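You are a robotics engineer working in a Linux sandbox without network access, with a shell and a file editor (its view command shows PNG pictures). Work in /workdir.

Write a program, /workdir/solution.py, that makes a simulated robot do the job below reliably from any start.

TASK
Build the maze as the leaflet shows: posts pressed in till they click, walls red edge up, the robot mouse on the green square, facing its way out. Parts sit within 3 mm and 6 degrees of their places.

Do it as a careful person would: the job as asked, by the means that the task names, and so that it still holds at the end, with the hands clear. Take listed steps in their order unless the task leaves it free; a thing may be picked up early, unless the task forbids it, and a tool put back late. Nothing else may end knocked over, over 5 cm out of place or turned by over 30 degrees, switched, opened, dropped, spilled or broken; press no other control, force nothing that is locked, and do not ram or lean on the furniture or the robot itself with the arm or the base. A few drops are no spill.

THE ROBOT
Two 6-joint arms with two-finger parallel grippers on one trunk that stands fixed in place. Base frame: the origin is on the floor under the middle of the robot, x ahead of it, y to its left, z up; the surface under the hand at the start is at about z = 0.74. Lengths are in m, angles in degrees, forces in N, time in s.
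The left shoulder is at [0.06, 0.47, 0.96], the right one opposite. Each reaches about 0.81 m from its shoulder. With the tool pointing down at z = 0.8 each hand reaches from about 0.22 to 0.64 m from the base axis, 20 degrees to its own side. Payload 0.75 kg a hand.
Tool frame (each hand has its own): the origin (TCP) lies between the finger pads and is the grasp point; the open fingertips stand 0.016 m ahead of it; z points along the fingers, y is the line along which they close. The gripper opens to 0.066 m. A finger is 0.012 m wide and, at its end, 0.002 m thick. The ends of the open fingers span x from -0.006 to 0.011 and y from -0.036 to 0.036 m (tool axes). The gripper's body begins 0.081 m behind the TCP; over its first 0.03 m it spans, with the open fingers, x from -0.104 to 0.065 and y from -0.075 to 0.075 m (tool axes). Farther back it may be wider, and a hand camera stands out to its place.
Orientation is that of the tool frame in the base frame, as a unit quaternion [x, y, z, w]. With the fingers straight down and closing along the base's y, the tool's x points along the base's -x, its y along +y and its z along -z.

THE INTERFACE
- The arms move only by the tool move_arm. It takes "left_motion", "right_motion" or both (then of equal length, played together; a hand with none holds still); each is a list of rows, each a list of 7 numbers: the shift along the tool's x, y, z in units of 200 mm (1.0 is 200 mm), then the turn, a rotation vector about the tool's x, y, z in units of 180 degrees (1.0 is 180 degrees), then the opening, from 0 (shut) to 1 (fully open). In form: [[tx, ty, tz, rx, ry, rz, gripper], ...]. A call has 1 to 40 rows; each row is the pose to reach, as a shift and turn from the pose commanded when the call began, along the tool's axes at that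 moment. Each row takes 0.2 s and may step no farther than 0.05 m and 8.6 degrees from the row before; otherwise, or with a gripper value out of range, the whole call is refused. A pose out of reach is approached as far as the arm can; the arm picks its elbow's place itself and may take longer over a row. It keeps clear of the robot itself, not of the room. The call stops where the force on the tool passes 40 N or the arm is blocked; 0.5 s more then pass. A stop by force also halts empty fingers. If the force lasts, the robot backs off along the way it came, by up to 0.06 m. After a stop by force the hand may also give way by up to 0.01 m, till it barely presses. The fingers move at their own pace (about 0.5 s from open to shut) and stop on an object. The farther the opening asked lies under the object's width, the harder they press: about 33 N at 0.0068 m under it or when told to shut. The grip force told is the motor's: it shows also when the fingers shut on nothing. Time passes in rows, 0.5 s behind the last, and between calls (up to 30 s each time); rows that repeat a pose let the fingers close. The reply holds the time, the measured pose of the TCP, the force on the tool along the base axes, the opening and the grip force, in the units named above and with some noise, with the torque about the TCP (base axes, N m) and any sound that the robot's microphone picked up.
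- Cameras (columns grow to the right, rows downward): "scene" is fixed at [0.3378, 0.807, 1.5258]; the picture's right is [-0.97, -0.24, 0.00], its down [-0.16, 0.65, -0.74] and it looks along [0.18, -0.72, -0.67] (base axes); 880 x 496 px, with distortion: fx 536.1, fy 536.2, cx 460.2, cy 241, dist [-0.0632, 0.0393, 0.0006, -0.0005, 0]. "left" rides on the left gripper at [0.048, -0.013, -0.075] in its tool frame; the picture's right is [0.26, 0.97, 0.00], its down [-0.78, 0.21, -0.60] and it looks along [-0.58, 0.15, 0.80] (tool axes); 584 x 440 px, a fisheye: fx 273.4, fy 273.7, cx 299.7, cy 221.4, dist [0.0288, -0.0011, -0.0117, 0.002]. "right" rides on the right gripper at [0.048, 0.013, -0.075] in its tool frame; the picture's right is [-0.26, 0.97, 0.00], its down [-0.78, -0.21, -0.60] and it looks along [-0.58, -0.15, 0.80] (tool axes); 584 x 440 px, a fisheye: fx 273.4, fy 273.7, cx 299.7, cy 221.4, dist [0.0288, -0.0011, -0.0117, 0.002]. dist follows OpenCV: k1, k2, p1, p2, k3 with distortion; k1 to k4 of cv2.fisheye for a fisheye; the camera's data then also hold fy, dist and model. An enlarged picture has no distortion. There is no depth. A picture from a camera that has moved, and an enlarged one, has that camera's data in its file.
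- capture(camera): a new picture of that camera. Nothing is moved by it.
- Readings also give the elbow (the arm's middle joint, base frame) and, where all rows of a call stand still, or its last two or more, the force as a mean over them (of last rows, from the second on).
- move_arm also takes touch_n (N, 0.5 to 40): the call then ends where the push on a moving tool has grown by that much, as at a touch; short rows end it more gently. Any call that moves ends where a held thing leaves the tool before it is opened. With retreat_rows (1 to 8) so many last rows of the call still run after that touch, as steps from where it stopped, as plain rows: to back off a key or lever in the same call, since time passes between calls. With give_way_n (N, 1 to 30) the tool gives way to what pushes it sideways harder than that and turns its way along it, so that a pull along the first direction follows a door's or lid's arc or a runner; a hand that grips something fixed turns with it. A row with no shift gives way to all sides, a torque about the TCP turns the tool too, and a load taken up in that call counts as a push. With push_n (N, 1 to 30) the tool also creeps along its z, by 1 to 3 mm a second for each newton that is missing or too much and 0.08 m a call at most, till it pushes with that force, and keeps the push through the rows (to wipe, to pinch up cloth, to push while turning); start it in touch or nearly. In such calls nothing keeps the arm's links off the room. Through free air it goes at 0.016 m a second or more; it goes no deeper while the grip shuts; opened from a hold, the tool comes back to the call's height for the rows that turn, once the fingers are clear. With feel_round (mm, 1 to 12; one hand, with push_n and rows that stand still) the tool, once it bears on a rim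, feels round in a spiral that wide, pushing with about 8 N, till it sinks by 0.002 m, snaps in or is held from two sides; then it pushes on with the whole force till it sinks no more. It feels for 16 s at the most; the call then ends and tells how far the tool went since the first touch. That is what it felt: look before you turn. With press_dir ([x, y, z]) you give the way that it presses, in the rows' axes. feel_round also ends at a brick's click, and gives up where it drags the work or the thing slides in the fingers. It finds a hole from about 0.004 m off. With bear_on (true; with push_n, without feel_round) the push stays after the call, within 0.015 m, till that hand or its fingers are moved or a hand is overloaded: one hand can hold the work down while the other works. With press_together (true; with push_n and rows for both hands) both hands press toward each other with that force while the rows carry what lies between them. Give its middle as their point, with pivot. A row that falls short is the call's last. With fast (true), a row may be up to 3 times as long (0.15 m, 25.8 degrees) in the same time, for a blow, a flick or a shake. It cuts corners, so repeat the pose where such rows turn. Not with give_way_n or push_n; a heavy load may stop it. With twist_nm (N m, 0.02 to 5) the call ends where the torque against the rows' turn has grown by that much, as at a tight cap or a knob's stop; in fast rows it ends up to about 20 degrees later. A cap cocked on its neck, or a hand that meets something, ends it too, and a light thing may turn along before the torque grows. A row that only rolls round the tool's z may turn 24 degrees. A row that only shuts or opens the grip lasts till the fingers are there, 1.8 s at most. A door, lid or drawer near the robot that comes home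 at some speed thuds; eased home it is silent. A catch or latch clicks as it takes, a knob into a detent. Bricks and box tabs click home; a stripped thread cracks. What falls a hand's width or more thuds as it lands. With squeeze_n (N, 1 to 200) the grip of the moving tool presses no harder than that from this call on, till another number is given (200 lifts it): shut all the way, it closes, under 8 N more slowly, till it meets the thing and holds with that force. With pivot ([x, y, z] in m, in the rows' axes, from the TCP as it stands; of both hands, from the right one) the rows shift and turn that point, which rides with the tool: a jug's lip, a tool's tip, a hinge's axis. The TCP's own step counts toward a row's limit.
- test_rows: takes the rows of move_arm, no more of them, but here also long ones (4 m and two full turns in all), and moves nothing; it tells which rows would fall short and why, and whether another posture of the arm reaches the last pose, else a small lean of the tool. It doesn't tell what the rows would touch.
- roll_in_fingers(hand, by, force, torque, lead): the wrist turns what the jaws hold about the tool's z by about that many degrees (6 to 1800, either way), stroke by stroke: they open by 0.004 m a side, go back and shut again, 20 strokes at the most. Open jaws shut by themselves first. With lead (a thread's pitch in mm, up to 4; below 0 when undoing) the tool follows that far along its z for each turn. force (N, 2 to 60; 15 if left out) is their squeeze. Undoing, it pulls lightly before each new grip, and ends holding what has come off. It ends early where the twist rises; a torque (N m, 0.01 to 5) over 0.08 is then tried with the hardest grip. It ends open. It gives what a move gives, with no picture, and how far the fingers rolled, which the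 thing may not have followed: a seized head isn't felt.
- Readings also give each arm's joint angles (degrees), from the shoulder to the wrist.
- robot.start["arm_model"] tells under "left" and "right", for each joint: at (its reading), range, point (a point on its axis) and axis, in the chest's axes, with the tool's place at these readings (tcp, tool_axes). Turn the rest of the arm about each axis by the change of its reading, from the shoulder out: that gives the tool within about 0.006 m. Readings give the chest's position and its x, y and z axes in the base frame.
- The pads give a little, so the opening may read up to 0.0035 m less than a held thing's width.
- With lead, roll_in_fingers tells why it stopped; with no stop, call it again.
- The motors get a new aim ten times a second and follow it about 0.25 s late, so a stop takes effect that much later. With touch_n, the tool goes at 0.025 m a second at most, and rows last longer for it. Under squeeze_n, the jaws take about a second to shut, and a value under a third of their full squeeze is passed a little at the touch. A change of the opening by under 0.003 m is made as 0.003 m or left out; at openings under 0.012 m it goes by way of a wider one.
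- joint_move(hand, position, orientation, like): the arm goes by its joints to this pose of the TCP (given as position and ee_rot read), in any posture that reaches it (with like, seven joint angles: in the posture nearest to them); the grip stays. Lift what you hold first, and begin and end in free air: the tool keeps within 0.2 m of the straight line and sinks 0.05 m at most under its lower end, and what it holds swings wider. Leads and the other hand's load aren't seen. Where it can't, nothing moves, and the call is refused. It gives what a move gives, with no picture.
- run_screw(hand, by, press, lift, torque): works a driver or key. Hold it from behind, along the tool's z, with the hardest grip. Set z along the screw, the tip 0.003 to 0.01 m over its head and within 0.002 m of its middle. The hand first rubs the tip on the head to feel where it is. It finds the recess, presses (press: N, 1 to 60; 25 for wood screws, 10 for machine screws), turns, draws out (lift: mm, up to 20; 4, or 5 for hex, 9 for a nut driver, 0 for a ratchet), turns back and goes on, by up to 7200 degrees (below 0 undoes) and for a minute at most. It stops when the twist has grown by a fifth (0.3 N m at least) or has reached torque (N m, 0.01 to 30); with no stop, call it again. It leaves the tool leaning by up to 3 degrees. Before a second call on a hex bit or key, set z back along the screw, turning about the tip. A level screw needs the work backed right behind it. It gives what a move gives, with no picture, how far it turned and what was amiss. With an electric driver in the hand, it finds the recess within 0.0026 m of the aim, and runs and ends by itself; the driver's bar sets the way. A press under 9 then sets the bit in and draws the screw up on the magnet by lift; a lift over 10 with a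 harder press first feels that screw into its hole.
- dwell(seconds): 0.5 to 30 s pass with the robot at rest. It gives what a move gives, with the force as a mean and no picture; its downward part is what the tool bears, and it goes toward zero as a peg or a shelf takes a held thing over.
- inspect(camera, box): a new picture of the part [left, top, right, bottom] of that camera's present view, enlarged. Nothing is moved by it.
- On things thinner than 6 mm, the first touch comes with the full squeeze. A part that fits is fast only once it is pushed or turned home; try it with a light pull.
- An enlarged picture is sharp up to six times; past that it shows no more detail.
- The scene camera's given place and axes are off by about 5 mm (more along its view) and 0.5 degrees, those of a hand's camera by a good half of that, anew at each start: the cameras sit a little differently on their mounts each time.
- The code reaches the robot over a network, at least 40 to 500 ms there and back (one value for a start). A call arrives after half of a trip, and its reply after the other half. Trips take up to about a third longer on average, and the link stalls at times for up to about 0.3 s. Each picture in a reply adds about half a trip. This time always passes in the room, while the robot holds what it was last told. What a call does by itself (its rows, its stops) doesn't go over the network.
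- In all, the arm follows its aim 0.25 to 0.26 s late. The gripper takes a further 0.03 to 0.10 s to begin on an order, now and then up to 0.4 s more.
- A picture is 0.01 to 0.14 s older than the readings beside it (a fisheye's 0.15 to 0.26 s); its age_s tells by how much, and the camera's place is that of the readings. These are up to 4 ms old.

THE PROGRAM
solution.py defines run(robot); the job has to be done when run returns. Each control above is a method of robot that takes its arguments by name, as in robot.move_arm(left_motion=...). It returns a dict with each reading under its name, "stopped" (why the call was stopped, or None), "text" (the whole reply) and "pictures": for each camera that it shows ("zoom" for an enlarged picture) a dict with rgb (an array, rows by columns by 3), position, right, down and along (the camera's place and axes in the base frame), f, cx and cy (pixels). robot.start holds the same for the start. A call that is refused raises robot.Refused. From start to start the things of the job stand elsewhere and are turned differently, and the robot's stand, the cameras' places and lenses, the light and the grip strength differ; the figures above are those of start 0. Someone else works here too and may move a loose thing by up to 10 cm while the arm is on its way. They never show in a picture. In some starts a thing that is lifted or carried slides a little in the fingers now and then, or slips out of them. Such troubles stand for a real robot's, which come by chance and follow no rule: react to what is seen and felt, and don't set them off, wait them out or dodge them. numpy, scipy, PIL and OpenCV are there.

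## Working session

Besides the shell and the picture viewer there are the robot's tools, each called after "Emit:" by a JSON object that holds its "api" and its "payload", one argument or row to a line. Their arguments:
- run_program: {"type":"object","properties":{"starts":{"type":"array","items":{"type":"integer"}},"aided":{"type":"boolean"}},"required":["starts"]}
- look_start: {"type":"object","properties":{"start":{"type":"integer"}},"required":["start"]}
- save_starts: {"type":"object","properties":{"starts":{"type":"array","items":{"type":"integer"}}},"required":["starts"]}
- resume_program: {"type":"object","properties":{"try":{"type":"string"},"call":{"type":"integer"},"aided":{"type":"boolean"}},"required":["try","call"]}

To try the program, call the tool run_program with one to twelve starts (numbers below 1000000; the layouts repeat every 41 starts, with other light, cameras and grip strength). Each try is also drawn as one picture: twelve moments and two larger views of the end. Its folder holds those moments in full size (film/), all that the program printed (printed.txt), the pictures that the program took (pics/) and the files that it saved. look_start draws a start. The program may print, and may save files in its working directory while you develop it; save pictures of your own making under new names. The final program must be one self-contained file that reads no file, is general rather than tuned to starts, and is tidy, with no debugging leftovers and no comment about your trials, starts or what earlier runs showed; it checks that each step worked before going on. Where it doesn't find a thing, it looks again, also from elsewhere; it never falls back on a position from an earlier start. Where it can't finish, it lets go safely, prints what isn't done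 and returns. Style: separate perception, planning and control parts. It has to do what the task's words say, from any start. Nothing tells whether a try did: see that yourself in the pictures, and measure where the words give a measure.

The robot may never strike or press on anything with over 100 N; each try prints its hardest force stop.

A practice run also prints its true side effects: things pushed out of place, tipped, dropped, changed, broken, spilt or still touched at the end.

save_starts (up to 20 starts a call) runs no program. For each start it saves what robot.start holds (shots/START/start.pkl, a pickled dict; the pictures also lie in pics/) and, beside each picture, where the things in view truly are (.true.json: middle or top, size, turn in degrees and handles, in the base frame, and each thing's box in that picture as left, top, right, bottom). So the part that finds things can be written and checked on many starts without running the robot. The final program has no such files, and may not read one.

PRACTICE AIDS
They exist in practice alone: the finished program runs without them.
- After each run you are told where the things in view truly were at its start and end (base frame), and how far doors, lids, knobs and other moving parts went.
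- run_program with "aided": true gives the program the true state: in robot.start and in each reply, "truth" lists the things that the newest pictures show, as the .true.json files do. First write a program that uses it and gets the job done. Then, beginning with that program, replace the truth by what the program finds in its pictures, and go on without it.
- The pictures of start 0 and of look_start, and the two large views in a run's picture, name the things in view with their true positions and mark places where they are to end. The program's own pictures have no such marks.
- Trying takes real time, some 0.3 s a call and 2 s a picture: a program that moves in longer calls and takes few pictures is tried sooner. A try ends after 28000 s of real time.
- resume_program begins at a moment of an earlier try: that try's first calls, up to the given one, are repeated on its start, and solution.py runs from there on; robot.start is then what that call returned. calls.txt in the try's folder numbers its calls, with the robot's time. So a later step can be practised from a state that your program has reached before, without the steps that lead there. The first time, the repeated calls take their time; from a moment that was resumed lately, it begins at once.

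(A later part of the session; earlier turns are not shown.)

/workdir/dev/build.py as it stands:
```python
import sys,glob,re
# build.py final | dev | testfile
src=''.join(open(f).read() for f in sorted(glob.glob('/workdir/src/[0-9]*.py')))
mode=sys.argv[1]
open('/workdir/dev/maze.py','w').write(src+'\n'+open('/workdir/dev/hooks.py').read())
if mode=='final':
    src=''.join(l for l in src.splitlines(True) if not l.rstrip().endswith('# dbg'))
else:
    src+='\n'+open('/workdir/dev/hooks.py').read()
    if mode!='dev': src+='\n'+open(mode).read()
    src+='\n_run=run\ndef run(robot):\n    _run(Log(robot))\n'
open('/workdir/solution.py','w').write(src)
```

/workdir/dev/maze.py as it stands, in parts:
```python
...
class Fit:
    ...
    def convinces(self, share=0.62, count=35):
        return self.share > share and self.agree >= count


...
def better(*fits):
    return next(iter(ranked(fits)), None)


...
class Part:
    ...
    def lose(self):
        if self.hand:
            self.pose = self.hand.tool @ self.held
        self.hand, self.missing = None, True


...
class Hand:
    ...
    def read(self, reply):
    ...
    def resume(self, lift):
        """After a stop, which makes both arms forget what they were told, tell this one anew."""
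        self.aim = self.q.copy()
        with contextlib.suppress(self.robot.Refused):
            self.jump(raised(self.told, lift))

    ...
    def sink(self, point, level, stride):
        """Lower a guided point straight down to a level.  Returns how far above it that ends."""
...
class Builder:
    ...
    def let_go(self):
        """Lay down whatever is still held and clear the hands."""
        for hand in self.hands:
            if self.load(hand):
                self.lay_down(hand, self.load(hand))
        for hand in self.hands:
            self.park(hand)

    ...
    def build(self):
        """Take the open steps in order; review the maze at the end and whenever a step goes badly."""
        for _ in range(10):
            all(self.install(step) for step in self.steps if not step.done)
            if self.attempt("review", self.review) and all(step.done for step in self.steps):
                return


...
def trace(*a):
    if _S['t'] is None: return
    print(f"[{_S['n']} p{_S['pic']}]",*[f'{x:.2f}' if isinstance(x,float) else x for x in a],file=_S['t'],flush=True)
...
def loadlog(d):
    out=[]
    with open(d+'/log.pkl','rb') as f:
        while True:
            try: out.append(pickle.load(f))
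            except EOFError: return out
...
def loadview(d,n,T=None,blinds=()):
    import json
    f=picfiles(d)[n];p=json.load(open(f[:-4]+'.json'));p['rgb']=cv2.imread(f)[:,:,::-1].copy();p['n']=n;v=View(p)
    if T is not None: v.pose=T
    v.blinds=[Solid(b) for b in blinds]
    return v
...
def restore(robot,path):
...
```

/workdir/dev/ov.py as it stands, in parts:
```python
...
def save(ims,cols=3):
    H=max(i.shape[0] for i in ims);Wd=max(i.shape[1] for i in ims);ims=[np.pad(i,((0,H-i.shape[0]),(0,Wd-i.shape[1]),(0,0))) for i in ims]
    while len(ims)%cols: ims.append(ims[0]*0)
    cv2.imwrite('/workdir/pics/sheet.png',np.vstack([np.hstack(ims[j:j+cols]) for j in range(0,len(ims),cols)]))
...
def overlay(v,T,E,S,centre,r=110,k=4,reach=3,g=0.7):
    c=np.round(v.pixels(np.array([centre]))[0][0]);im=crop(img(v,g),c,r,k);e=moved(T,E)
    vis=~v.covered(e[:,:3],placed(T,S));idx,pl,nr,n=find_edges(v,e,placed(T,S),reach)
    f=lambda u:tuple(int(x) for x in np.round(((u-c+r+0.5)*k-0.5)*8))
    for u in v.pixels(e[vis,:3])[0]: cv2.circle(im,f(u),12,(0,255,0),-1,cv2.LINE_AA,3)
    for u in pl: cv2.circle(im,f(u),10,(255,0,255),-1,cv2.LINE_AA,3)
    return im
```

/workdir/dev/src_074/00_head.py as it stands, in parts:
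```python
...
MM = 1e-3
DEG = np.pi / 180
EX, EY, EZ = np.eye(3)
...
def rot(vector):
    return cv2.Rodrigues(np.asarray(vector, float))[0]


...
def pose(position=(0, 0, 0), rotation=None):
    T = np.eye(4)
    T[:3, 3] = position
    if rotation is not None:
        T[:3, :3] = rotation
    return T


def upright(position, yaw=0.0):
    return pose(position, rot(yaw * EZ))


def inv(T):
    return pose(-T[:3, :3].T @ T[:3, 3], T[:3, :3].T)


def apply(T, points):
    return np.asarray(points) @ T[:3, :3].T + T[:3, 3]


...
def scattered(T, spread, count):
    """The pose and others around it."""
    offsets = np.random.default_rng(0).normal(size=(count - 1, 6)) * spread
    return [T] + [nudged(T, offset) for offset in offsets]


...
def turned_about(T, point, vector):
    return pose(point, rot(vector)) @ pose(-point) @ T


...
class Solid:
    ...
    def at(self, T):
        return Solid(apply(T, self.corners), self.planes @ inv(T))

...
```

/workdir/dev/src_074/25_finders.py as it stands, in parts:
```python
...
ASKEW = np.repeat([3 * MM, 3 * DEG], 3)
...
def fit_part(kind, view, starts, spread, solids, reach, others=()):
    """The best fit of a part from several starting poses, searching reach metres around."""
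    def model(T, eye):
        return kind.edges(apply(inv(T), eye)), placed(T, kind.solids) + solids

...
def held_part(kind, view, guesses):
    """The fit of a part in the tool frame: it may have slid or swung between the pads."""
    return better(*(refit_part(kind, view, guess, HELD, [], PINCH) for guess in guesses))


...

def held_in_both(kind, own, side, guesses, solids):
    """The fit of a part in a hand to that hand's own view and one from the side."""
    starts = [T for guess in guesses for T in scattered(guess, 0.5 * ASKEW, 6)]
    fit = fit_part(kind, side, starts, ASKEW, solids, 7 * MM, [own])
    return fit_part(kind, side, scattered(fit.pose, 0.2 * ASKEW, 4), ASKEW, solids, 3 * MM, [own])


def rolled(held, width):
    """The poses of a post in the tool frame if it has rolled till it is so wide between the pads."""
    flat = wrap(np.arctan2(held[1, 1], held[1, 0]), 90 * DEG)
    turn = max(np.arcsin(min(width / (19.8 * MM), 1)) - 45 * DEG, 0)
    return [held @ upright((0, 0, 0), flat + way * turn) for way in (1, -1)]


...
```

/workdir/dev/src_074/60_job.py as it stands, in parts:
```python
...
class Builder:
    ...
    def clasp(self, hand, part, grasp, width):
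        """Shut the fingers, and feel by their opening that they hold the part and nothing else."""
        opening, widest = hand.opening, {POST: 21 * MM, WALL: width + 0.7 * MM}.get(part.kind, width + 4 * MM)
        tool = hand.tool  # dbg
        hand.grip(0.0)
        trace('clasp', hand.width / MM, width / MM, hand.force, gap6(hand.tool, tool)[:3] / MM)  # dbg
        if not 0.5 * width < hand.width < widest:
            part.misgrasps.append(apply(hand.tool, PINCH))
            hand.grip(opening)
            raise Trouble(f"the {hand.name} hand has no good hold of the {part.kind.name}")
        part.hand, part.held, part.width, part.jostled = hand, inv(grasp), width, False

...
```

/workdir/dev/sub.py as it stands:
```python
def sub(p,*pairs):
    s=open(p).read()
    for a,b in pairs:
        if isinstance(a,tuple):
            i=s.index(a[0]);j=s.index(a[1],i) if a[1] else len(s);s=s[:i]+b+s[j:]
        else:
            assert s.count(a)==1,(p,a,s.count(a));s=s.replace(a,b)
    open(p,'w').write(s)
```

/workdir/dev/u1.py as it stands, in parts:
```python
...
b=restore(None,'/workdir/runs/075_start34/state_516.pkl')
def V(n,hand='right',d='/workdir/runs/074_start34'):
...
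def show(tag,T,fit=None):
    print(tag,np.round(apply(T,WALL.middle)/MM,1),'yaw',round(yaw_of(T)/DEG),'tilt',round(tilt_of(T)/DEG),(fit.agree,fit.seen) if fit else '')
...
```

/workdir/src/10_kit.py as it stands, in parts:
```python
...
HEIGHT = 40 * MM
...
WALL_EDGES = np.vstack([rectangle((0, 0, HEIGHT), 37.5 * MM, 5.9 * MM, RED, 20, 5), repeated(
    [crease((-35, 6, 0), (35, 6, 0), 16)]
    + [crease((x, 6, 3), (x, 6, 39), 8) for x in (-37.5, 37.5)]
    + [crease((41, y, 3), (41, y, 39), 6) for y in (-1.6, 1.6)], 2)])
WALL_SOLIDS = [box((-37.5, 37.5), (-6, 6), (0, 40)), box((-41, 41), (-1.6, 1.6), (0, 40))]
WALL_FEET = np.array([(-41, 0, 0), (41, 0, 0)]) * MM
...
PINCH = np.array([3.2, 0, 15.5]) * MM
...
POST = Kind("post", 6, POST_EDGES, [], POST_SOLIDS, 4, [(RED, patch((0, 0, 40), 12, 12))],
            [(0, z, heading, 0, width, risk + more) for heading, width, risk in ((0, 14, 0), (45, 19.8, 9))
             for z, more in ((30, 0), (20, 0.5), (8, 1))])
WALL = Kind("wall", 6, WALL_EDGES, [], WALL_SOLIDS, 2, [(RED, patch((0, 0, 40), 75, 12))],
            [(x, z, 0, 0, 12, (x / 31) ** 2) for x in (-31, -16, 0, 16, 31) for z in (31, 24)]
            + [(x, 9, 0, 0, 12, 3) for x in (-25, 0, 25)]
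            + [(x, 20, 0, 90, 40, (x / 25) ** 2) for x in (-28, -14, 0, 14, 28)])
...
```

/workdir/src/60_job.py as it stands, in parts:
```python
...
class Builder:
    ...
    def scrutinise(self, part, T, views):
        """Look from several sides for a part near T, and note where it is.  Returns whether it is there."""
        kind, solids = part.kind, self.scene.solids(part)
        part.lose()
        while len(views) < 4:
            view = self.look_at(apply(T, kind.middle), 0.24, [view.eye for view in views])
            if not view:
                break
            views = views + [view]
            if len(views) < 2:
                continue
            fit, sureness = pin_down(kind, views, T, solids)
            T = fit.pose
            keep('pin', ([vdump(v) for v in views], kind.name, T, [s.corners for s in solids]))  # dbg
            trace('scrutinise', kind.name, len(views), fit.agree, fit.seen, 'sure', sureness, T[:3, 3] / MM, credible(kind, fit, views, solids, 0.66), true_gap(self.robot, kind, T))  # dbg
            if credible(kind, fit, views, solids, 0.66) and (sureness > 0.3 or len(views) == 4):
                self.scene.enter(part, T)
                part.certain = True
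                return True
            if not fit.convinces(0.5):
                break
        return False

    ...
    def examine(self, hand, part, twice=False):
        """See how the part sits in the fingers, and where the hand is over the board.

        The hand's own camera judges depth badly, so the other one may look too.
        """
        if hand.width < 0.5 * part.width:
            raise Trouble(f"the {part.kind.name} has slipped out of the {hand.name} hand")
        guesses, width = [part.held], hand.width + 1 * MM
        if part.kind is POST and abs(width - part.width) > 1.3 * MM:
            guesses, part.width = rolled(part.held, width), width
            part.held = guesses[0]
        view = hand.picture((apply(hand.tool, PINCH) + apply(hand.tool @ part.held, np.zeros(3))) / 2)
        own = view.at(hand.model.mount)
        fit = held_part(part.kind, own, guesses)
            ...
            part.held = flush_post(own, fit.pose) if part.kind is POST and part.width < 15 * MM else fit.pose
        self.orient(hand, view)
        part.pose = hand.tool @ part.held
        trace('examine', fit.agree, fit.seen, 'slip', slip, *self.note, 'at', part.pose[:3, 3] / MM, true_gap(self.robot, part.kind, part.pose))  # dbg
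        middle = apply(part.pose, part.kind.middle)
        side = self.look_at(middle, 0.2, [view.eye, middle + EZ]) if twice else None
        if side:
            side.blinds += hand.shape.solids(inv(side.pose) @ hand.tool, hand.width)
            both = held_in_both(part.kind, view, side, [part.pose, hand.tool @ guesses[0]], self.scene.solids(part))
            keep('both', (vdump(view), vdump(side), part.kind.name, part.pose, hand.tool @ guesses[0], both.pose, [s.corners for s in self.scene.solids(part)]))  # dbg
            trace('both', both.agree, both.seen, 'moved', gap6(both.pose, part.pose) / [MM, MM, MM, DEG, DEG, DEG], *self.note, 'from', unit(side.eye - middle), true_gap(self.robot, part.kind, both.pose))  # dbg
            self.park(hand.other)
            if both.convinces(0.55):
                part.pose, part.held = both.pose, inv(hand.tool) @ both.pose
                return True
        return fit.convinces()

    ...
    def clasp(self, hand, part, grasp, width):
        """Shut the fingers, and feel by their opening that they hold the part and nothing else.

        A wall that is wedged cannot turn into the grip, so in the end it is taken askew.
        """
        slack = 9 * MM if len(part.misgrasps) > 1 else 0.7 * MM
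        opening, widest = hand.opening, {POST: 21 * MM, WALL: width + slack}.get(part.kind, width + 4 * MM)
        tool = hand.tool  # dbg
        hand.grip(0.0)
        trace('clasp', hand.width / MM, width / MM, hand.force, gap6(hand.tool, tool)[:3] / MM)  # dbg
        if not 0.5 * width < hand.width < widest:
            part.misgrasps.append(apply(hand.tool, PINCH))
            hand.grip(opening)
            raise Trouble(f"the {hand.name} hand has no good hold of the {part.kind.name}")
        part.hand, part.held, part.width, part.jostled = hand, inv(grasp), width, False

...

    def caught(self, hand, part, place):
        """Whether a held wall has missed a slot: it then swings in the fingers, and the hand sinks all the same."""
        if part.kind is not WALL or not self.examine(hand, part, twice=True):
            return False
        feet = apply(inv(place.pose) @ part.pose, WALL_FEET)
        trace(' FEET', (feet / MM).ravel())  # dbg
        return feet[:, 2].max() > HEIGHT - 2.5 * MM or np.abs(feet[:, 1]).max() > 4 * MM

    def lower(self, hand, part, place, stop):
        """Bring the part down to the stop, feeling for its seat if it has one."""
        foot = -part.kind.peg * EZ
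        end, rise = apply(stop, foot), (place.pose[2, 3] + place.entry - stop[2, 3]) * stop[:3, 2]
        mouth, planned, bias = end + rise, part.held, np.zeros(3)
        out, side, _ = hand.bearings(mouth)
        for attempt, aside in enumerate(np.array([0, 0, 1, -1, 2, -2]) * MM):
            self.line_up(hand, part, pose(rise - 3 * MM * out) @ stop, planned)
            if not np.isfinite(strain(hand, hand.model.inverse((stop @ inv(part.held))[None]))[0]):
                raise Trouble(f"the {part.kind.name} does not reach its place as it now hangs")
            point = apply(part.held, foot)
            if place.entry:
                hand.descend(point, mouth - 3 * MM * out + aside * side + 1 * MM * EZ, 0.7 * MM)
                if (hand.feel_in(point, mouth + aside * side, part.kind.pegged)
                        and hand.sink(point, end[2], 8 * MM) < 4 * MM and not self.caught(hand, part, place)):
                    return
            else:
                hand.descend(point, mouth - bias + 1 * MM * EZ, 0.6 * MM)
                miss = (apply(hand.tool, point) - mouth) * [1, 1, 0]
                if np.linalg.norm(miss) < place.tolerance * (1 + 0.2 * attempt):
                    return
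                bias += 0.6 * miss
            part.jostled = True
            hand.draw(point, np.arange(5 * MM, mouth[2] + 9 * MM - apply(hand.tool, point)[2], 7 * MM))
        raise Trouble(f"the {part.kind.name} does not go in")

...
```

View /workdir/pics/sheet.png

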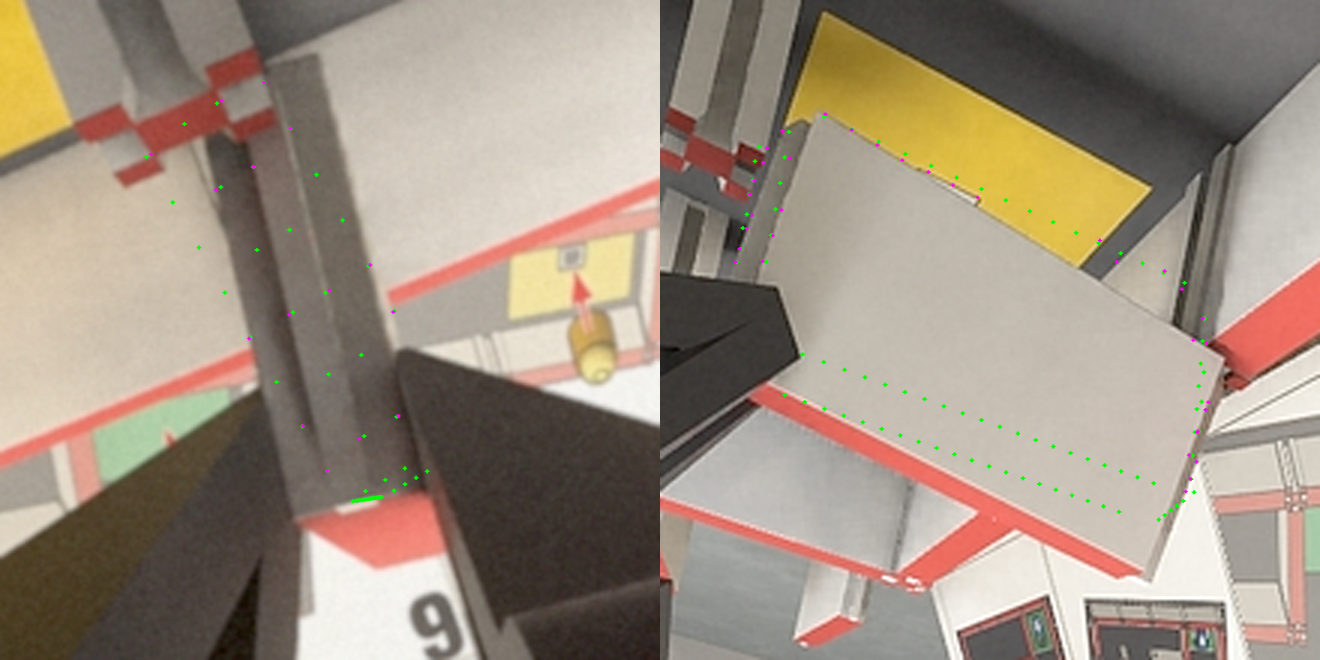

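```bash
cd /workdir && grep -n "def turned_about" -A5 src/00_head.py && cat > /tmp/ed.py <<'EOF'
exec(open('dev/sub.py').read())
sub('src/25_finders.py',
(('def held_in_both(','def rolled('),'''def held_in_both(kind, own, side, guesses, tool, solids):
    """The fit of a part in a hand to that hand's own view and one from the side; it may have swung far."""
    swung = [turned_about(guesses[-1], apply(tool, PINCH), angle * DEG * tool[:3, 1])
             for angle in (6, -6, 12, -12, 20, -20)]
    best = None
    for poses in (guesses, swung):
        starts = [T for guess in poses for T in scattered(guess, 0.5 * ASKEW, 6)]
        fit = fit_part(kind, side, starts, ASKEW, solids, 7 * MM, [own])
        fit = fit_part(kind, side, scattered(fit.pose, 0.2 * ASKEW, 4), ASKEW, solids, 3 * MM, [own])
        best = better(best, fit)
        if best.convinces(0.65):
            break
    return best


'''))
sub('src/60_job.py',
('''        The hand's own camera judges depth badly, so the other one may look too.
''','''        The hand's own camera judges depth badly, so the other one may look too.
        Returns how many cameras have made the part out.
'''),
('''            both = held_in_both(part.kind, view, side, [part.pose, hand.tool @ guesses[0]], self.scene.solids(part))
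''','''            both = held_in_both(part.kind, view, side, [part.pose, hand.tool @ guesses[0]], hand.tool,
                                self.scene.solids(part))
'''),
('''                return True
        return fit.convinces()
''','''                return 2
        return int(fit.convinces())
'''),
(('    def caught(','    def lower('),'''    def slotted(self, hand, part, place):
        """Whether a held wall is seen in both its slots: if it misses one, it swings and the hand sinks on."""
        if self.examine(hand, part, twice=True) < 2:
            return False
        feet = apply(inv(place.pose) @ part.pose, WALL_FEET)
        trace(' FEET', (feet / MM).ravel())  # dbg
        return feet[:, 2].max() < HEIGHT - 2.5 * MM and np.abs(feet[:, 1]).max() < 3.5 * MM

'''),
('''                        and hand.sink(point, end[2], 8 * MM) < 4 * MM and not self.caught(hand, part, place)):
''','''                        and hand.sink(point, end[2], 8 * MM) < 4 * MM
                        and (part.kind is not WALL or attempt > 3 or self.slotted(hand, part, place))):
'''))
EOF
python3 /tmp/ed.py && python3 dev/build.py dev && cat > dev/u2.py <<'EOF'
exec(open('/workdir/dev/u1.py').read().split("if __name__")[0])
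l,r=b.hands
solids=b.scene.solids()
own,side=V(593),V(595,'left')
side.blinds+=r.shape.solids(inv(side.pose)@own.tool,0.011)
own.blinds=r.shape.solids(inv(r.model.mount),0.011)[:2]
g=upright((0.088,-0.003,0.056),0)@pose((0,0,0),rot(-5*DEG*EX))
f=held_in_both(WALL,own,side,scattered(g,ASKEW,5),own.tool,solids);show('hover',f.pose,f)
held=inv(own.pose@inv(r.model.mount))@f.pose
print('pinch in wall',apply(inv(held),PINCH)/MM)
d='/workdir/runs/079_start34'
x=[x for x in loadlog(d) if x[0]=='keep' and x[1]=='both'][0]
a,s=[loadview(d,v['pic'],v['pose'],v['blinds']) for v in x[2][:2]]
tool=a.pose@inv(r.model.mount)
show('belief',tool@held);print(apply(tool@held,WALL_FEET)/MM)
fo=held_part(WALL,a.at(r.model.mount),[held]);show('own',tool@fo.pose,fo)
f=held_in_both(WALL,a,s,[tool@fo.pose,tool@held],tool,solids);show('both',f.pose,f);print(apply(f.pose,WALL_FEET)/MM)
EOF
python3 dev/u2.py
```

```text
122:def turned_about(T, point, vector):
123-    return pose(point, rot(vector)) @ pose(-point) @ T
124-
125-
126-def tool_pose(position, heading, lean=0.0, roll=0.0):
127-    """Fingers down, then leaning towards the heading and rolled about it."""
view 593 220 262
view 595 208 393
hover [86.8 -1.2 75.9] yaw -3 tilt 5 (97, 160)
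pinch in wall [-32.93  -8.04  28.78]
belief [94.6 10.1 56.3] yaw -3 tilt 5 
[[ 53.64  14.09  36.6 ]
 [135.51   9.41  36.05]]
own [95.6  8.7 60.2] yaw -3 tilt 9 (57, 71)
both [92.3  9.1 58.4] yaw -4 tilt 10 (101, 165)
[[ 53.14  14.72  35.78]
 [134.75   9.4   41.63]]
```

```bash
cd /workdir && python3 - <<'EOF'
s=open('dev/u2.py').read()
s=s.replace("""g=upright((0.088,-0.003,0.056),0)@pose((0,0,0),rot(-5*DEG*EX))
f=held_in_both(WALL,own,side,scattered(g,ASKEW,5),own.tool,solids);show('hover',f.pose,f)
""","""b2=restore(None,'/workdir/runs/075_start34/state_535.pkl');h0=[p for p in b2.scene.parts if p.hand][0].held
t0=own.pose@inv(r.model.mount)
fo=held_part(WALL,own.at(r.model.mount),[h0]);show('hover own',t0@fo.pose,fo)
f=held_in_both(WALL,own,side,[t0@fo.pose,t0@h0],t0,solids);show('hover',f.pose,f);print(apply(f.pose,WALL_FEET)/MM)
ims=[overlay(v,f.pose,WALL_EDGES,WALL_SOLIDS,apply(f.pose,WALL.middle),r=110,k=3) for v in (own,side)]
""")
s+="ims+=[overlay(v,f.pose,WALL_EDGES,WALL_SOLIDS,apply(f.pose,WALL.middle),r=110,k=3) for v in (a,s)];save(ims,2)\n"
open('dev/u2.py','w').write(s)
EOF
python3 dev/u2.py
```

```text
view 593 220 262
view 595 208 393
hover own [85.5 -7.6 72.9] yaw 0 tilt 6 (84, 98)
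hover [84.4 -7.6 72.6] yaw 0 tilt 6 (147, 185)
[[ 43.69  -5.39  52.24]
 [125.69  -5.42  53.3 ]]
pinch in wall [-30.66   0.72  32.31]
belief [92.2  3.7 53. ] yaw 0 tilt 7 
[[ 51.73   6.28  32.15]
 [133.71   5.74  34.08]]
own [93.9  3.6 56.3] yaw -1 tilt 9 (95, 100)
both [93.   3.7 56.3] yaw -1 tilt 9 (174, 185)
[[ 54.19   6.54  32.53]
 [135.78   5.49  40.59]]
```

View /workdir/pics/sheet.png

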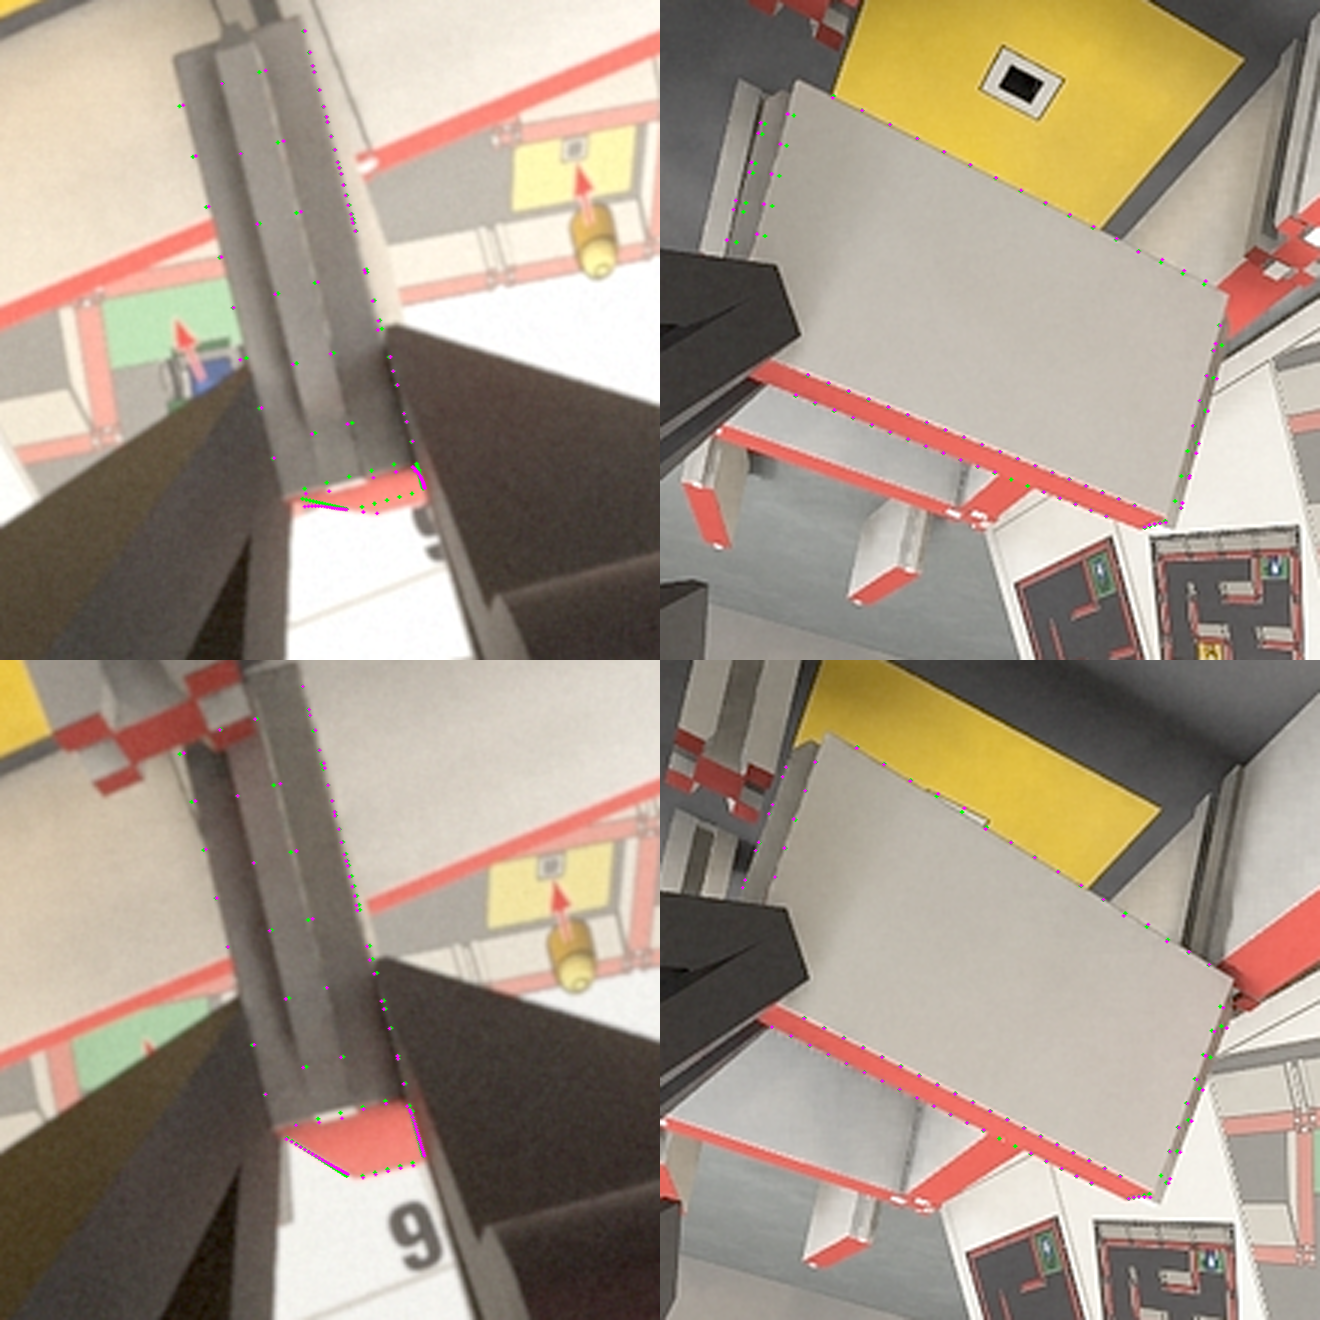

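```bash
cd /workdir && cat > dev/e21.py <<'EOF'
def run(robot):
    b=restore(robot,'/workdir/runs/075_start34/state_516.pkl')
    for h in b.hands: h.read(robot.start)
    for h in b.hands: h.resume(0.0)
    step=next(s for s in b.steps if not s.done)
    part=min((p for p in b.scene.parts if p.kind is WALL),key=lambda p:np.linalg.norm(p.pose[:2,3]-[-0.157,-0.298]))
    step.part=part;part.pose=upright((0.09,-0.01,0),0);part.lose();step.drags=6
    b.build();b.let_go();print([s.name for s in b.steps if not s.done])
EOF
python3 dev/build.py dev/e21.py
```

```text
(no output)
```

Emit:
{"api": "resume_program", "payload": {
  "try": "074_start34",
  "call": 660,
  "aided": true
}}

```text
start 34: the program crashed; ended at 2219 s after 396 calls; force stops 0; side effects: none; picture: runs/080_start34/film.png
truly, at the start (base frame, m): maze wall middle [0.402, -0.298, 0.76], turned -88.0 degrees; maze wall middle [0.48, -0.303, 0.76], turned -83.0 degrees; maze wall middle [0.549, -0.341, 0.76], turned -91.0 degrees; maze wall middle [0.579, -0.283, 0.76], turned -91.0 degrees; maze wall middle [0.621, -0.311, 0.76], turned -78.0 degrees; maze wall middle [0.702, -0.333, 0.76], turned -93.0 degrees; goal beacon middle [0.645, 0.265, 0.77], turned 90.0 degrees; robot mouse middle [0.681, 0.343, 0.756], turned -77.0 degrees; maze post middle [0.455, 0.325, 0.768], turned -90.0 degrees; maze post middle [0.505, 0.325, 0.768], turned -90.0 degrees; maze post middle [0.555, 0.325, 0.768], turned -90.0 degrees; maze post middle [0.455, 0.275, 0.768], turned -90.0 degrees; maze post middle [0.505, 0.275, 0.768], turned -90.0 degrees; maze post middle [0.555, 0.275, 0.768], turned -90.0 degrees
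truly, at the end (base frame, m): 
ht hand): the held thing left the tool; the commanded pose is now the measured one
wall from (2, 2) to (2, 3): the right arm was held up: stopped in row 3 (right hand): the held thing left the tool; the commanded pose is now the measured one
wall from (2, 2) to (2, 3): the right arm was held up: stopped in row 1 (right hand): the held thing left the tool; the commanded pose is now the measured one
wall from (2, 2) to (2, 3): the right arm was held up: stopped in row 4 (right hand): the held thing left the tool; the commanded pose is now the measured one
wall from (2, 2) to (2, 3): the right arm was held up: stopped in row 2 (right hand): the held thing left the tool; the commanded pose is now the measured one
wall from (2, 2) to (2, 3): the right arm was held up: stopped in row 4 (right hand): the held thing left the tool; the commanded pose is now the measured one
wall from (2, 2) to (2, 3): the right arm was held up: stopped in row 3 (right hand): the held thing left the tool; the commanded pose is now the measured one
wall from (2, 2) to (2, 3): no hand gets at the wall
wall from (2, 2) to (2, 3): no hand gets at the wall
wall from (2, 2) to (2, 3): no hand gets at the wall
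Traceback (most recent call last):
  File "solution.py", line 2639, in run
    _run(Log(robot))
    ~~~~^^^^^^^^^^^^
  File "solution.py", line 2635, in run
    b.build();b.let_go();print([s.name for s in b.steps if not s.done])
    ~~~~~~~^^
  File "solution.py", line 2507, in build
    all(self.install(step) for step in self.steps if not step.done)
    ~~~^^^^^^^^^^^^^^^^^^^^^^^^^^^^^^^^^^^^^^^^^^^^^^^^^^^^^^^^^^^^
  File "solution.py", line 2507, in <genexpr>
    all(self.install(step) for step in self.steps if not step.done)
        ~~~~~~~~~~~~^^^^^^
  File "solution.py", line 2475, in install
    troubles += not self.attempt(step.name, self.advance, step)
                    ~~~~~~~~~~~~^^^^^^^^^^^^^^^^^^^^^^^^^^^^^^^
  File "solution.py", line 2450, in attempt
    action(*arguments)
    ~~~~~~^^^^^^^^^^^^
  File "solution.py", line 2440, in advance
    self.fetch(step)
    ~~~~~~~~~~^^^^^^
  File "solution.py", line 2398, in fetch
    raise (Trouble if step.misses < 4 else Hopeless)(f"no hand gets at the {kind.name}")
<run_path>.Hopeless: no hand gets at the wall
```

```bash
cd /workdir; grep -v "way \|down\|from \[" runs/080_start34/trace.txt | cut -c1-200 | sed -n 1,95p
```

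```text
[4 p1] survey [ 90. -10.] True
[4 p1]   recheck beacon 0 0
[4 p1]   recheck mouse 0 0
[6 p2] scrutinise wall 2 121 128 sure 1.00 [ 88.96 -11.41  40.02] True TRUE d [ 0.   0.4 -0. ] dyaw 0.1 tilt 180/179.8
[6 p2] == TAKE wall [ 88.96 -11.41  40.02] r lean 20 hd 42 roll 38 J2 65 J4 9 J5 30 [25.  0.  9.] skew 38.00 cost 32.18
[8 p3] locate wall 49 54 [ 88.93 -11.23  39.92] moved [-0.02  0.18 -0.09 -0.19  0.05  0.03] TRUE d [0.  0.3 0.1] dyaw 0.1 tilt 180/179.9
[14 p3] clasp 17.00 12.00 [-12.62  -9.26   5.11] [ 0.86 -0.08  0.9 ]
[15 p3] TROUBLE the right hand has no good hold of the wall
[17 p3]    draw [0.28 0.33 6.68] [-13.2  -9.6   1.9]
[18 p3]    draw [-1.51  0.43 10.5 ] [-3.5 -3.6 -4.1]
[19 p3] CHECKPOINT recovered 535
[19 p3] == TAKE wall [ 88.93 -11.23  39.92] r lean 20 hd 42 roll 38 J2 65 J4 9 J5 30 [25.  0.  9.] skew 38.00 cost 38.22
[21 p4] locate wall 36 41 [ 89.85 -12.13  39.66] moved [ 0.92 -0.9  -0.26 -0.01 -0.   -1.32] 
[27 p4] clasp 17.50 12.00 [-11.98  -9.43   5.73] [-0.57 -0.85 -0.22]
[28 p4] TROUBLE the right hand has no good hold of the wall
[30 p4]    draw [-1.22 -1.79  2.76] [ 6.7  4.6 -3.8]
[31 p4]    draw [-1.01 -2.18 12.4 ] [ 2.2  0.4 -4.3]
[32 p4] CHECKPOINT recovered 548
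[32 p4] == TAKE wall [ 89.85 -12.13  39.66] r lean 35 hd 23 roll 38 J2 68 J4 -29 J5 27 [0. 0. 9.] skew 38.00 cost 41.05
[34 p5] locate wall 41 49 [ 91.4  -12.82  39.36] moved [ 1.55 -0.69 -0.3  -0.01  0.04 -0.05] 
[40 p5] clasp 18.20 12.00 [-16.18 -14.16   7.45] [ 0.38 -0.24  0.25]
[41 p5]    draw [-2.2  -1.59  2.28] [-8.9 -8.8 -2. ]
[42 p5] TEXT move_arm stopped in row 4 (right hand): the held thing left the tool; the commanded pose is now the measured one ['stopped in row 4 (right hand): the held thing left the tool; the command
[44 p5] TROUBLE the right arm was held up: stopped in row 4 (right hand): the held thing left the tool; the commanded pose is now the measured one
[45 p5] CHECKPOINT recovered 561
[47 p6] survey [ 89.96 -24.28] True
[49 p7] scrutinise wall 2 112 126 sure 0.99 [ 86.49 -10.95  40.09] True TRUE d [ 2.3 -1.2 -0.1] dyaw 0.6 tilt 180/179.4
[49 p7] == TAKE wall [ 86.49 -10.95  40.09] r lean 35 hd 24 roll 38 J2 67 J4 -30 J5 25 [0. 0. 9.] skew 38.00 cost 35.68
[51 p8] locate wall 36 40 [ 89.16 -11.11  39.73] moved [ 2.67 -0.17 -0.36 -0.1  -0.02  0.36] TRUE d [-0.3 -0.9  0.3] dyaw 0.2 tilt 180/179.5
[57 p8] clasp 17.50 12.00 [-11.65 -11.96   5.77] [ 0.39 -0.41  1.3 ]
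[58 p8] TEXT move_arm stopped in row 2 (right hand): the held thing left the tool; the commanded pose is now the measured one ['stopped in row 2 (right hand): the held thing left the tool; the command
[60 p8] TROUBLE the right arm was held up: stopped in row 2 (right hand): the held thing left the tool; the commanded pose is now the measured one
[62 p8]    draw [ 0.16 -0.63  6.66] [-11.4 -10.3   0.9]
[63 p8]    draw [-0.58 -0.28 11.18] [ 2.8  1.6 -4.6]
[64 p8] CHECKPOINT recovered 580
[66 p9] survey [ 88.53 -26.2 ] True
[68 p10] scrutinise wall 2 89 96 sure 1.00 [ 89.26 -11.34  39.78] True TRUE d [-0.3  0.1  0.2] dyaw -0.1 tilt 180/179.4
[68 p10] == TAKE wall [ 89.26 -11.34  39.78] r lean 35 hd 25 roll 39 J2 67 J4 -27 J5 24 [0. 0. 9.] skew 38.00 cost 37.45
[70 p11] locate wall 35 41 [ 91.2  -11.57  39.46] moved [ 1.94 -0.23 -0.32 -0.08 -0.08 -0.07] TRUE d [-2.2  0.4  0.5] dyaw -0.0 tilt 180/179.5
[76 p11] clasp 18.70 12.00 [-6.48 -6.02  5.45] [ 0.33 -0.25  0.41]
[77 p11]    draw [-3.82 -1.98  5.38] [ 1.3  0.  -6.8]
[78 p11] TEXT move_arm stopped in row 3 (right hand): the held thing left the tool; the commanded pose is now the measured one ['stopped in row 3 (right hand): the held thing left the tool; the comman
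[80 p11] TROUBLE the right arm was held up: stopped in row 3 (right hand): the held thing left the tool; the commanded pose is now the measured one
[81 p11] CHECKPOINT recovered 597
[83 p12] survey [ 85.76 -27.04] True
[85 p13] scrutinise wall 2 67 163 sure 0.30 [ 75.68 -34.58  41.37] False TRUE d [29.2 23.6 -9.3] dyaw 77.9 tilt 180/127.3
[87 p14] survey [ 85.76 -27.04] True
[87 p14]   recheck beacon 0 0
[87 p14]   recheck mouse 0 2
[89 p15] scrutinise wall 2 85 94 sure 0.97 [ 89.22 -11.24  39.7 ] True TRUE d [-0.2  0.2  0.3] dyaw 0.1 tilt 180/179.8
[89 p15] == TAKE wall [ 89.22 -11.24  39.7 ] r lean 35 hd 24 roll 38 J2 67 J4 -27 J5 25 [0. 0. 9.] skew 38.00 cost 38.56
[91 p16] locate wall 40 50 [ 92.88 -11.95  39.21] moved [ 3.66 -0.71 -0.49  0.03 -0.01  0.05] TRUE d [-3.9  0.9  0.8] dyaw 0.0 tilt 180/179.8
[97 p16] clasp 18.20 12.00 [-6.67 -6.76  5.06] [-0.6  -0.02  0.35]
[98 p16]    draw [-3.07 -2.39  5.95] [ 1.2 -0.8 -6.5]
[99 p16] TEXT move_arm stopped in row 3 (right hand): the held thing left the tool; the commanded pose is now the measured one ['stopped in row 3 (right hand): the held thing left the tool; the comman
[101 p16] TROUBLE the right arm was held up: stopped in row 3 (right hand): the held thing left the tool; the commanded pose is now the measured one
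[102 p16] CHECKPOINT recovered 618
[106 p17] survey [ 87.26 -25.77] True
[106 p17]   recheck beacon 0 0
[108 p18] scrutinise wall 2 123 136 sure 0.96 [ 89.17 -11.55  39.88] True TRUE d [-0.2 -0.6  0.1] dyaw 0.1 tilt 180/179.5
[110 p19] review post at (3, 2) 171 180 [-0.67 -0.75  2.1   0.19  0.06 -0.36]
[110 p19] review post at (2, 2) 122 159 [-0.64 -0.84  1.28 -0.06  0.15  0.92]
[110 p19] review post at (3, 1) 159 180 [ 0.1  -0.62  1.93  0.08  0.02  1.04]
[110 p19] review post at (1, 2) 0 0 [-1.44 -0.36  2.47 -0.06 -0.12  0.18]
[110 p19] review post at (2, 1) 134 178 [ 0.35 -2.28  2.94  0.25 -0.08  0.94]
[110 p19] review post at (1, 1) 10 10 [-1.67 -0.23  2.44 -0.12 -0.2   4.7 ]
[110 p19] review wall from (0, 2) to (1, 2) 0 0 [-0.01  0.19 -0.11  0.21  0.13 -0.06]
[110 p19] review wall from (1, 1) to (2, 1) 45 47 [-0.07 -0.92  1.52 -0.24  0.   -0.5 ]
[110 p19] review wall from (1, 0) to (1, 1) 2 5 [ 0.53 -1.39 -0.05 -0.05  0.08 -0.16]
[114 p20] review post at (1, 2) 130 135 [-0.68  0.29  1.87 -0.06 -0.19  1.02]
[114 p20] review post at (1, 1) 64 66 [-0.03  0.31  2.31 -0.17 -0.03 -0.35]
[114 p20] review wall from (0, 2) to (1, 2) 66 67 [ 1.19 -0.32 -1.65  0.24 -0.07  0.32]
[114 p20] review wall from (1, 0) to (1, 1) 0 0 [ 0.41 -0.28 -0.13 -0.06  0.12  0.  ]
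[116 p21] review wall from (1, 0) to (1, 1) 66 73 [ 0.55  0.27 -0.22 -0.07  0.06 -0.1 ]
[116 p21] == TAKE wall [ 89.17 -11.55  39.88] r lean 35 hd 25 roll 39 J2 67 J4 -28 J5 25 [0. 0. 9.] skew 38.00 cost 37.39
[120 p22] locate wall 40 49 [ 90.95 -11.98  39.39] moved [ 1.78 -0.43 -0.49  0.   -0.08 -0.1 ] TRUE d [-2.  -0.2  0.6] dyaw 0.2 tilt 180/179.5
[126 p22] clasp 19.00 12.00 [-5.39 -3.58  4.82] [ 0.92 -0.35 -0.23]
[127 p22]    draw [-1.98 -1.3   4.57] [-13.8 -13.   -0.2]
[128 p22] TEXT move_arm stopped in row 4 (right hand): the held thing left the tool; the commanded pose is now the measured one ['stopped in row 4 (right hand): the held thing left the tool; the comma
[130 p22] TROUBLE the right arm was held up: stopped in row 4 (right hand): the held thing left the tool; the commanded pose is now the measured one
[131 p22] CHECKPOINT recovered 647
[133 p23] survey [ 88.36 -23.69] True
[135 p24] scrutinise wall 2 80 181 sure 0.31 [ 73.3  -40.93  46.14] False TRUE d [ 32.1  30.  -14.7] dyaw 54.9 tilt 180/125.0
[137 p25] survey [ 88.36 -23.69] True
[137 p25]   recheck beacon 116 124
[137 p25]   recheck mouse 58 99
[139 p26] scrutinise wall 2 90 98 sure 0.53 [ 89.11 -11.27  39.76] True TRUE d [-0.1  0.1  0.2] dyaw -0.2 tilt 180/179.6
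[139 p26] == TAKE wall [ 89.11 -11.27  39.76] r lean 35 hd 25 roll 38 J2 67 J4 -27 J5 25 [0. 0. 9.] skew 38.00 cost 37.56
[141 p27] locate wall 40 48 [ 90.56 -11.69  39.17] moved [ 1.45 -0.43 -0.59 -0.05 -0.01 -0.2 ] TRUE d [-1.5  0.6  0.8] dyaw 0.0 tilt 180/179.6
[146 p27] clasp 18.20 12.00 [-8.45 -8.51  6.05] [-0.04  0.16  0.36]
[147 p27]    draw [-2.1  -1.3   4.99] [-14.  -12.8  -0.5]
[148 p27] TEXT move_arm stopped in row 1 (right hand): the held thing left the tool; the commanded pose is now the measured one ['stopped in row 1 (right hand): the held thing left the tool; the comma
[150 p27] TROUBLE the right arm was held up: stopped in row 1 (right hand): the held thing left the tool; the commanded pose is now the measured one
[152 p27]    draw [-2.05  0.02  0.06] [-4.2 -5.9  1.5]
[153 p27]    draw [-1.01  0.47 11.47] [-8.9 -7.5 -0.8]
```

```bash
cd /workdir && cat > /tmp/ed.py <<'EOF'
exec(open('dev/sub.py').read())
sub('src/60_job.py',
('''        """Shut the fingers, and feel by their opening that they hold the part and nothing else.

        A wall that is wedged cannot turn into the grip, so in the end it is taken askew.
        """
        slack = 9 * MM if len(part.misgrasps) > 1 else 0.7 * MM
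        opening, widest = hand.opening, {POST: 21 * MM, WALL: width + slack}.get(part.kind, width + 4 * MM)
''','''        """Shut the fingers, and feel by their opening that they hold the part and nothing else."""
        opening, widest = hand.opening, {POST: 21 * MM, WALL: width + 0.7 * MM}.get(part.kind, width + 4 * MM)
'''),
('''        if self.examine(hand, part, twice=True) < 2:
''','''        trace('SLOTTED')  # dbg
        if self.examine(hand, part, twice=True) < 2:
'''))
EOF
python3 /tmp/ed.py && python3 dev/build.py dev && diff -r dev/src_074 src
```

```text
diff -r dev/src_074/10_kit.py src/10_kit.py
118a119
> WALL_FEET = np.array([(-41, 0, 0), (41, 0, 0)]) * MM
diff -r dev/src_074/25_finders.py src/25_finders.py
66,70c66,78
< def held_in_both(kind, own, side, guesses, solids):
<     """The fit of a part in a hand to that hand's own view and one from the side."""
<     starts = [T for guess in guesses for T in scattered(guess, 0.5 * ASKEW, 6)]
<     fit = fit_part(kind, side, starts, ASKEW, solids, 7 * MM, [own])
<     return fit_part(kind, side, scattered(fit.pose, 0.2 * ASKEW, 4), ASKEW, solids, 3 * MM, [own])
---
> def held_in_both(kind, own, side, guesses, tool, solids):
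>     """The fit of a part in a hand to that hand's own view and one from the side; it may have swung far."""
>     swung = [turned_about(guesses[-1], apply(tool, PINCH), angle * DEG * tool[:3, 1])
>              for angle in (6, -6, 12, -12, 20, -20)]
>     best = None
>     for poses in (guesses, swung):
>         starts = [T for guess in poses for T in scattered(guess, 0.5 * ASKEW, 6)]
>         fit = fit_part(kind, side, starts, ASKEW, solids, 7 * MM, [own])
>         fit = fit_part(kind, side, scattered(fit.pose, 0.2 * ASKEW, 4), ASKEW, solids, 3 * MM, [own])
>         best = better(best, fit)
>         if best.convinces(0.65):
>             break
>     return best
diff -r dev/src_074/60_job.py src/60_job.py
225a226
>         Returns how many cameras have made the part out.
247c248,249
<             both = held_in_both(part.kind, view, side, [part.pose, hand.tool @ guesses[0]], self.scene.solids(part))
---
>             both = held_in_both(part.kind, view, side, [part.pose, hand.tool @ guesses[0]], hand.tool,
>                                 self.scene.solids(part))
253,254c255,256
<                 return True
<         return fit.convinces()
---
>                 return 2
>         return int(fit.convinces())
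347a350,358
>     def slotted(self, hand, part, place):
>         """Whether a held wall is seen in both its slots: if it misses one, it swings and the hand sinks on."""
>         trace('SLOTTED')  # dbg
>         if self.examine(hand, part, twice=True) < 2:
>             return False
>         feet = apply(inv(place.pose) @ part.pose, WALL_FEET)
>         trace(' FEET', (feet / MM).ravel())  # dbg
>         return feet[:, 2].max() < HEIGHT - 2.5 * MM and np.abs(feet[:, 1]).max() < 3.5 * MM
> 
355a367,368
>             if not np.isfinite(strain(hand, hand.model.inverse((stop @ inv(part.held))[None]))[0]):
>                 raise Trouble(f"the {part.kind.name} does not reach its place as it now hangs")
360c373,374
<                         and hand.sink(point, end[2], 8 * MM) < 4 * MM):
---
>                         and hand.sink(point, end[2], 8 * MM) < 4 * MM
>                         and (part.kind is not WALL or attempt > 3 or self.slotted(hand, part, place))):
```

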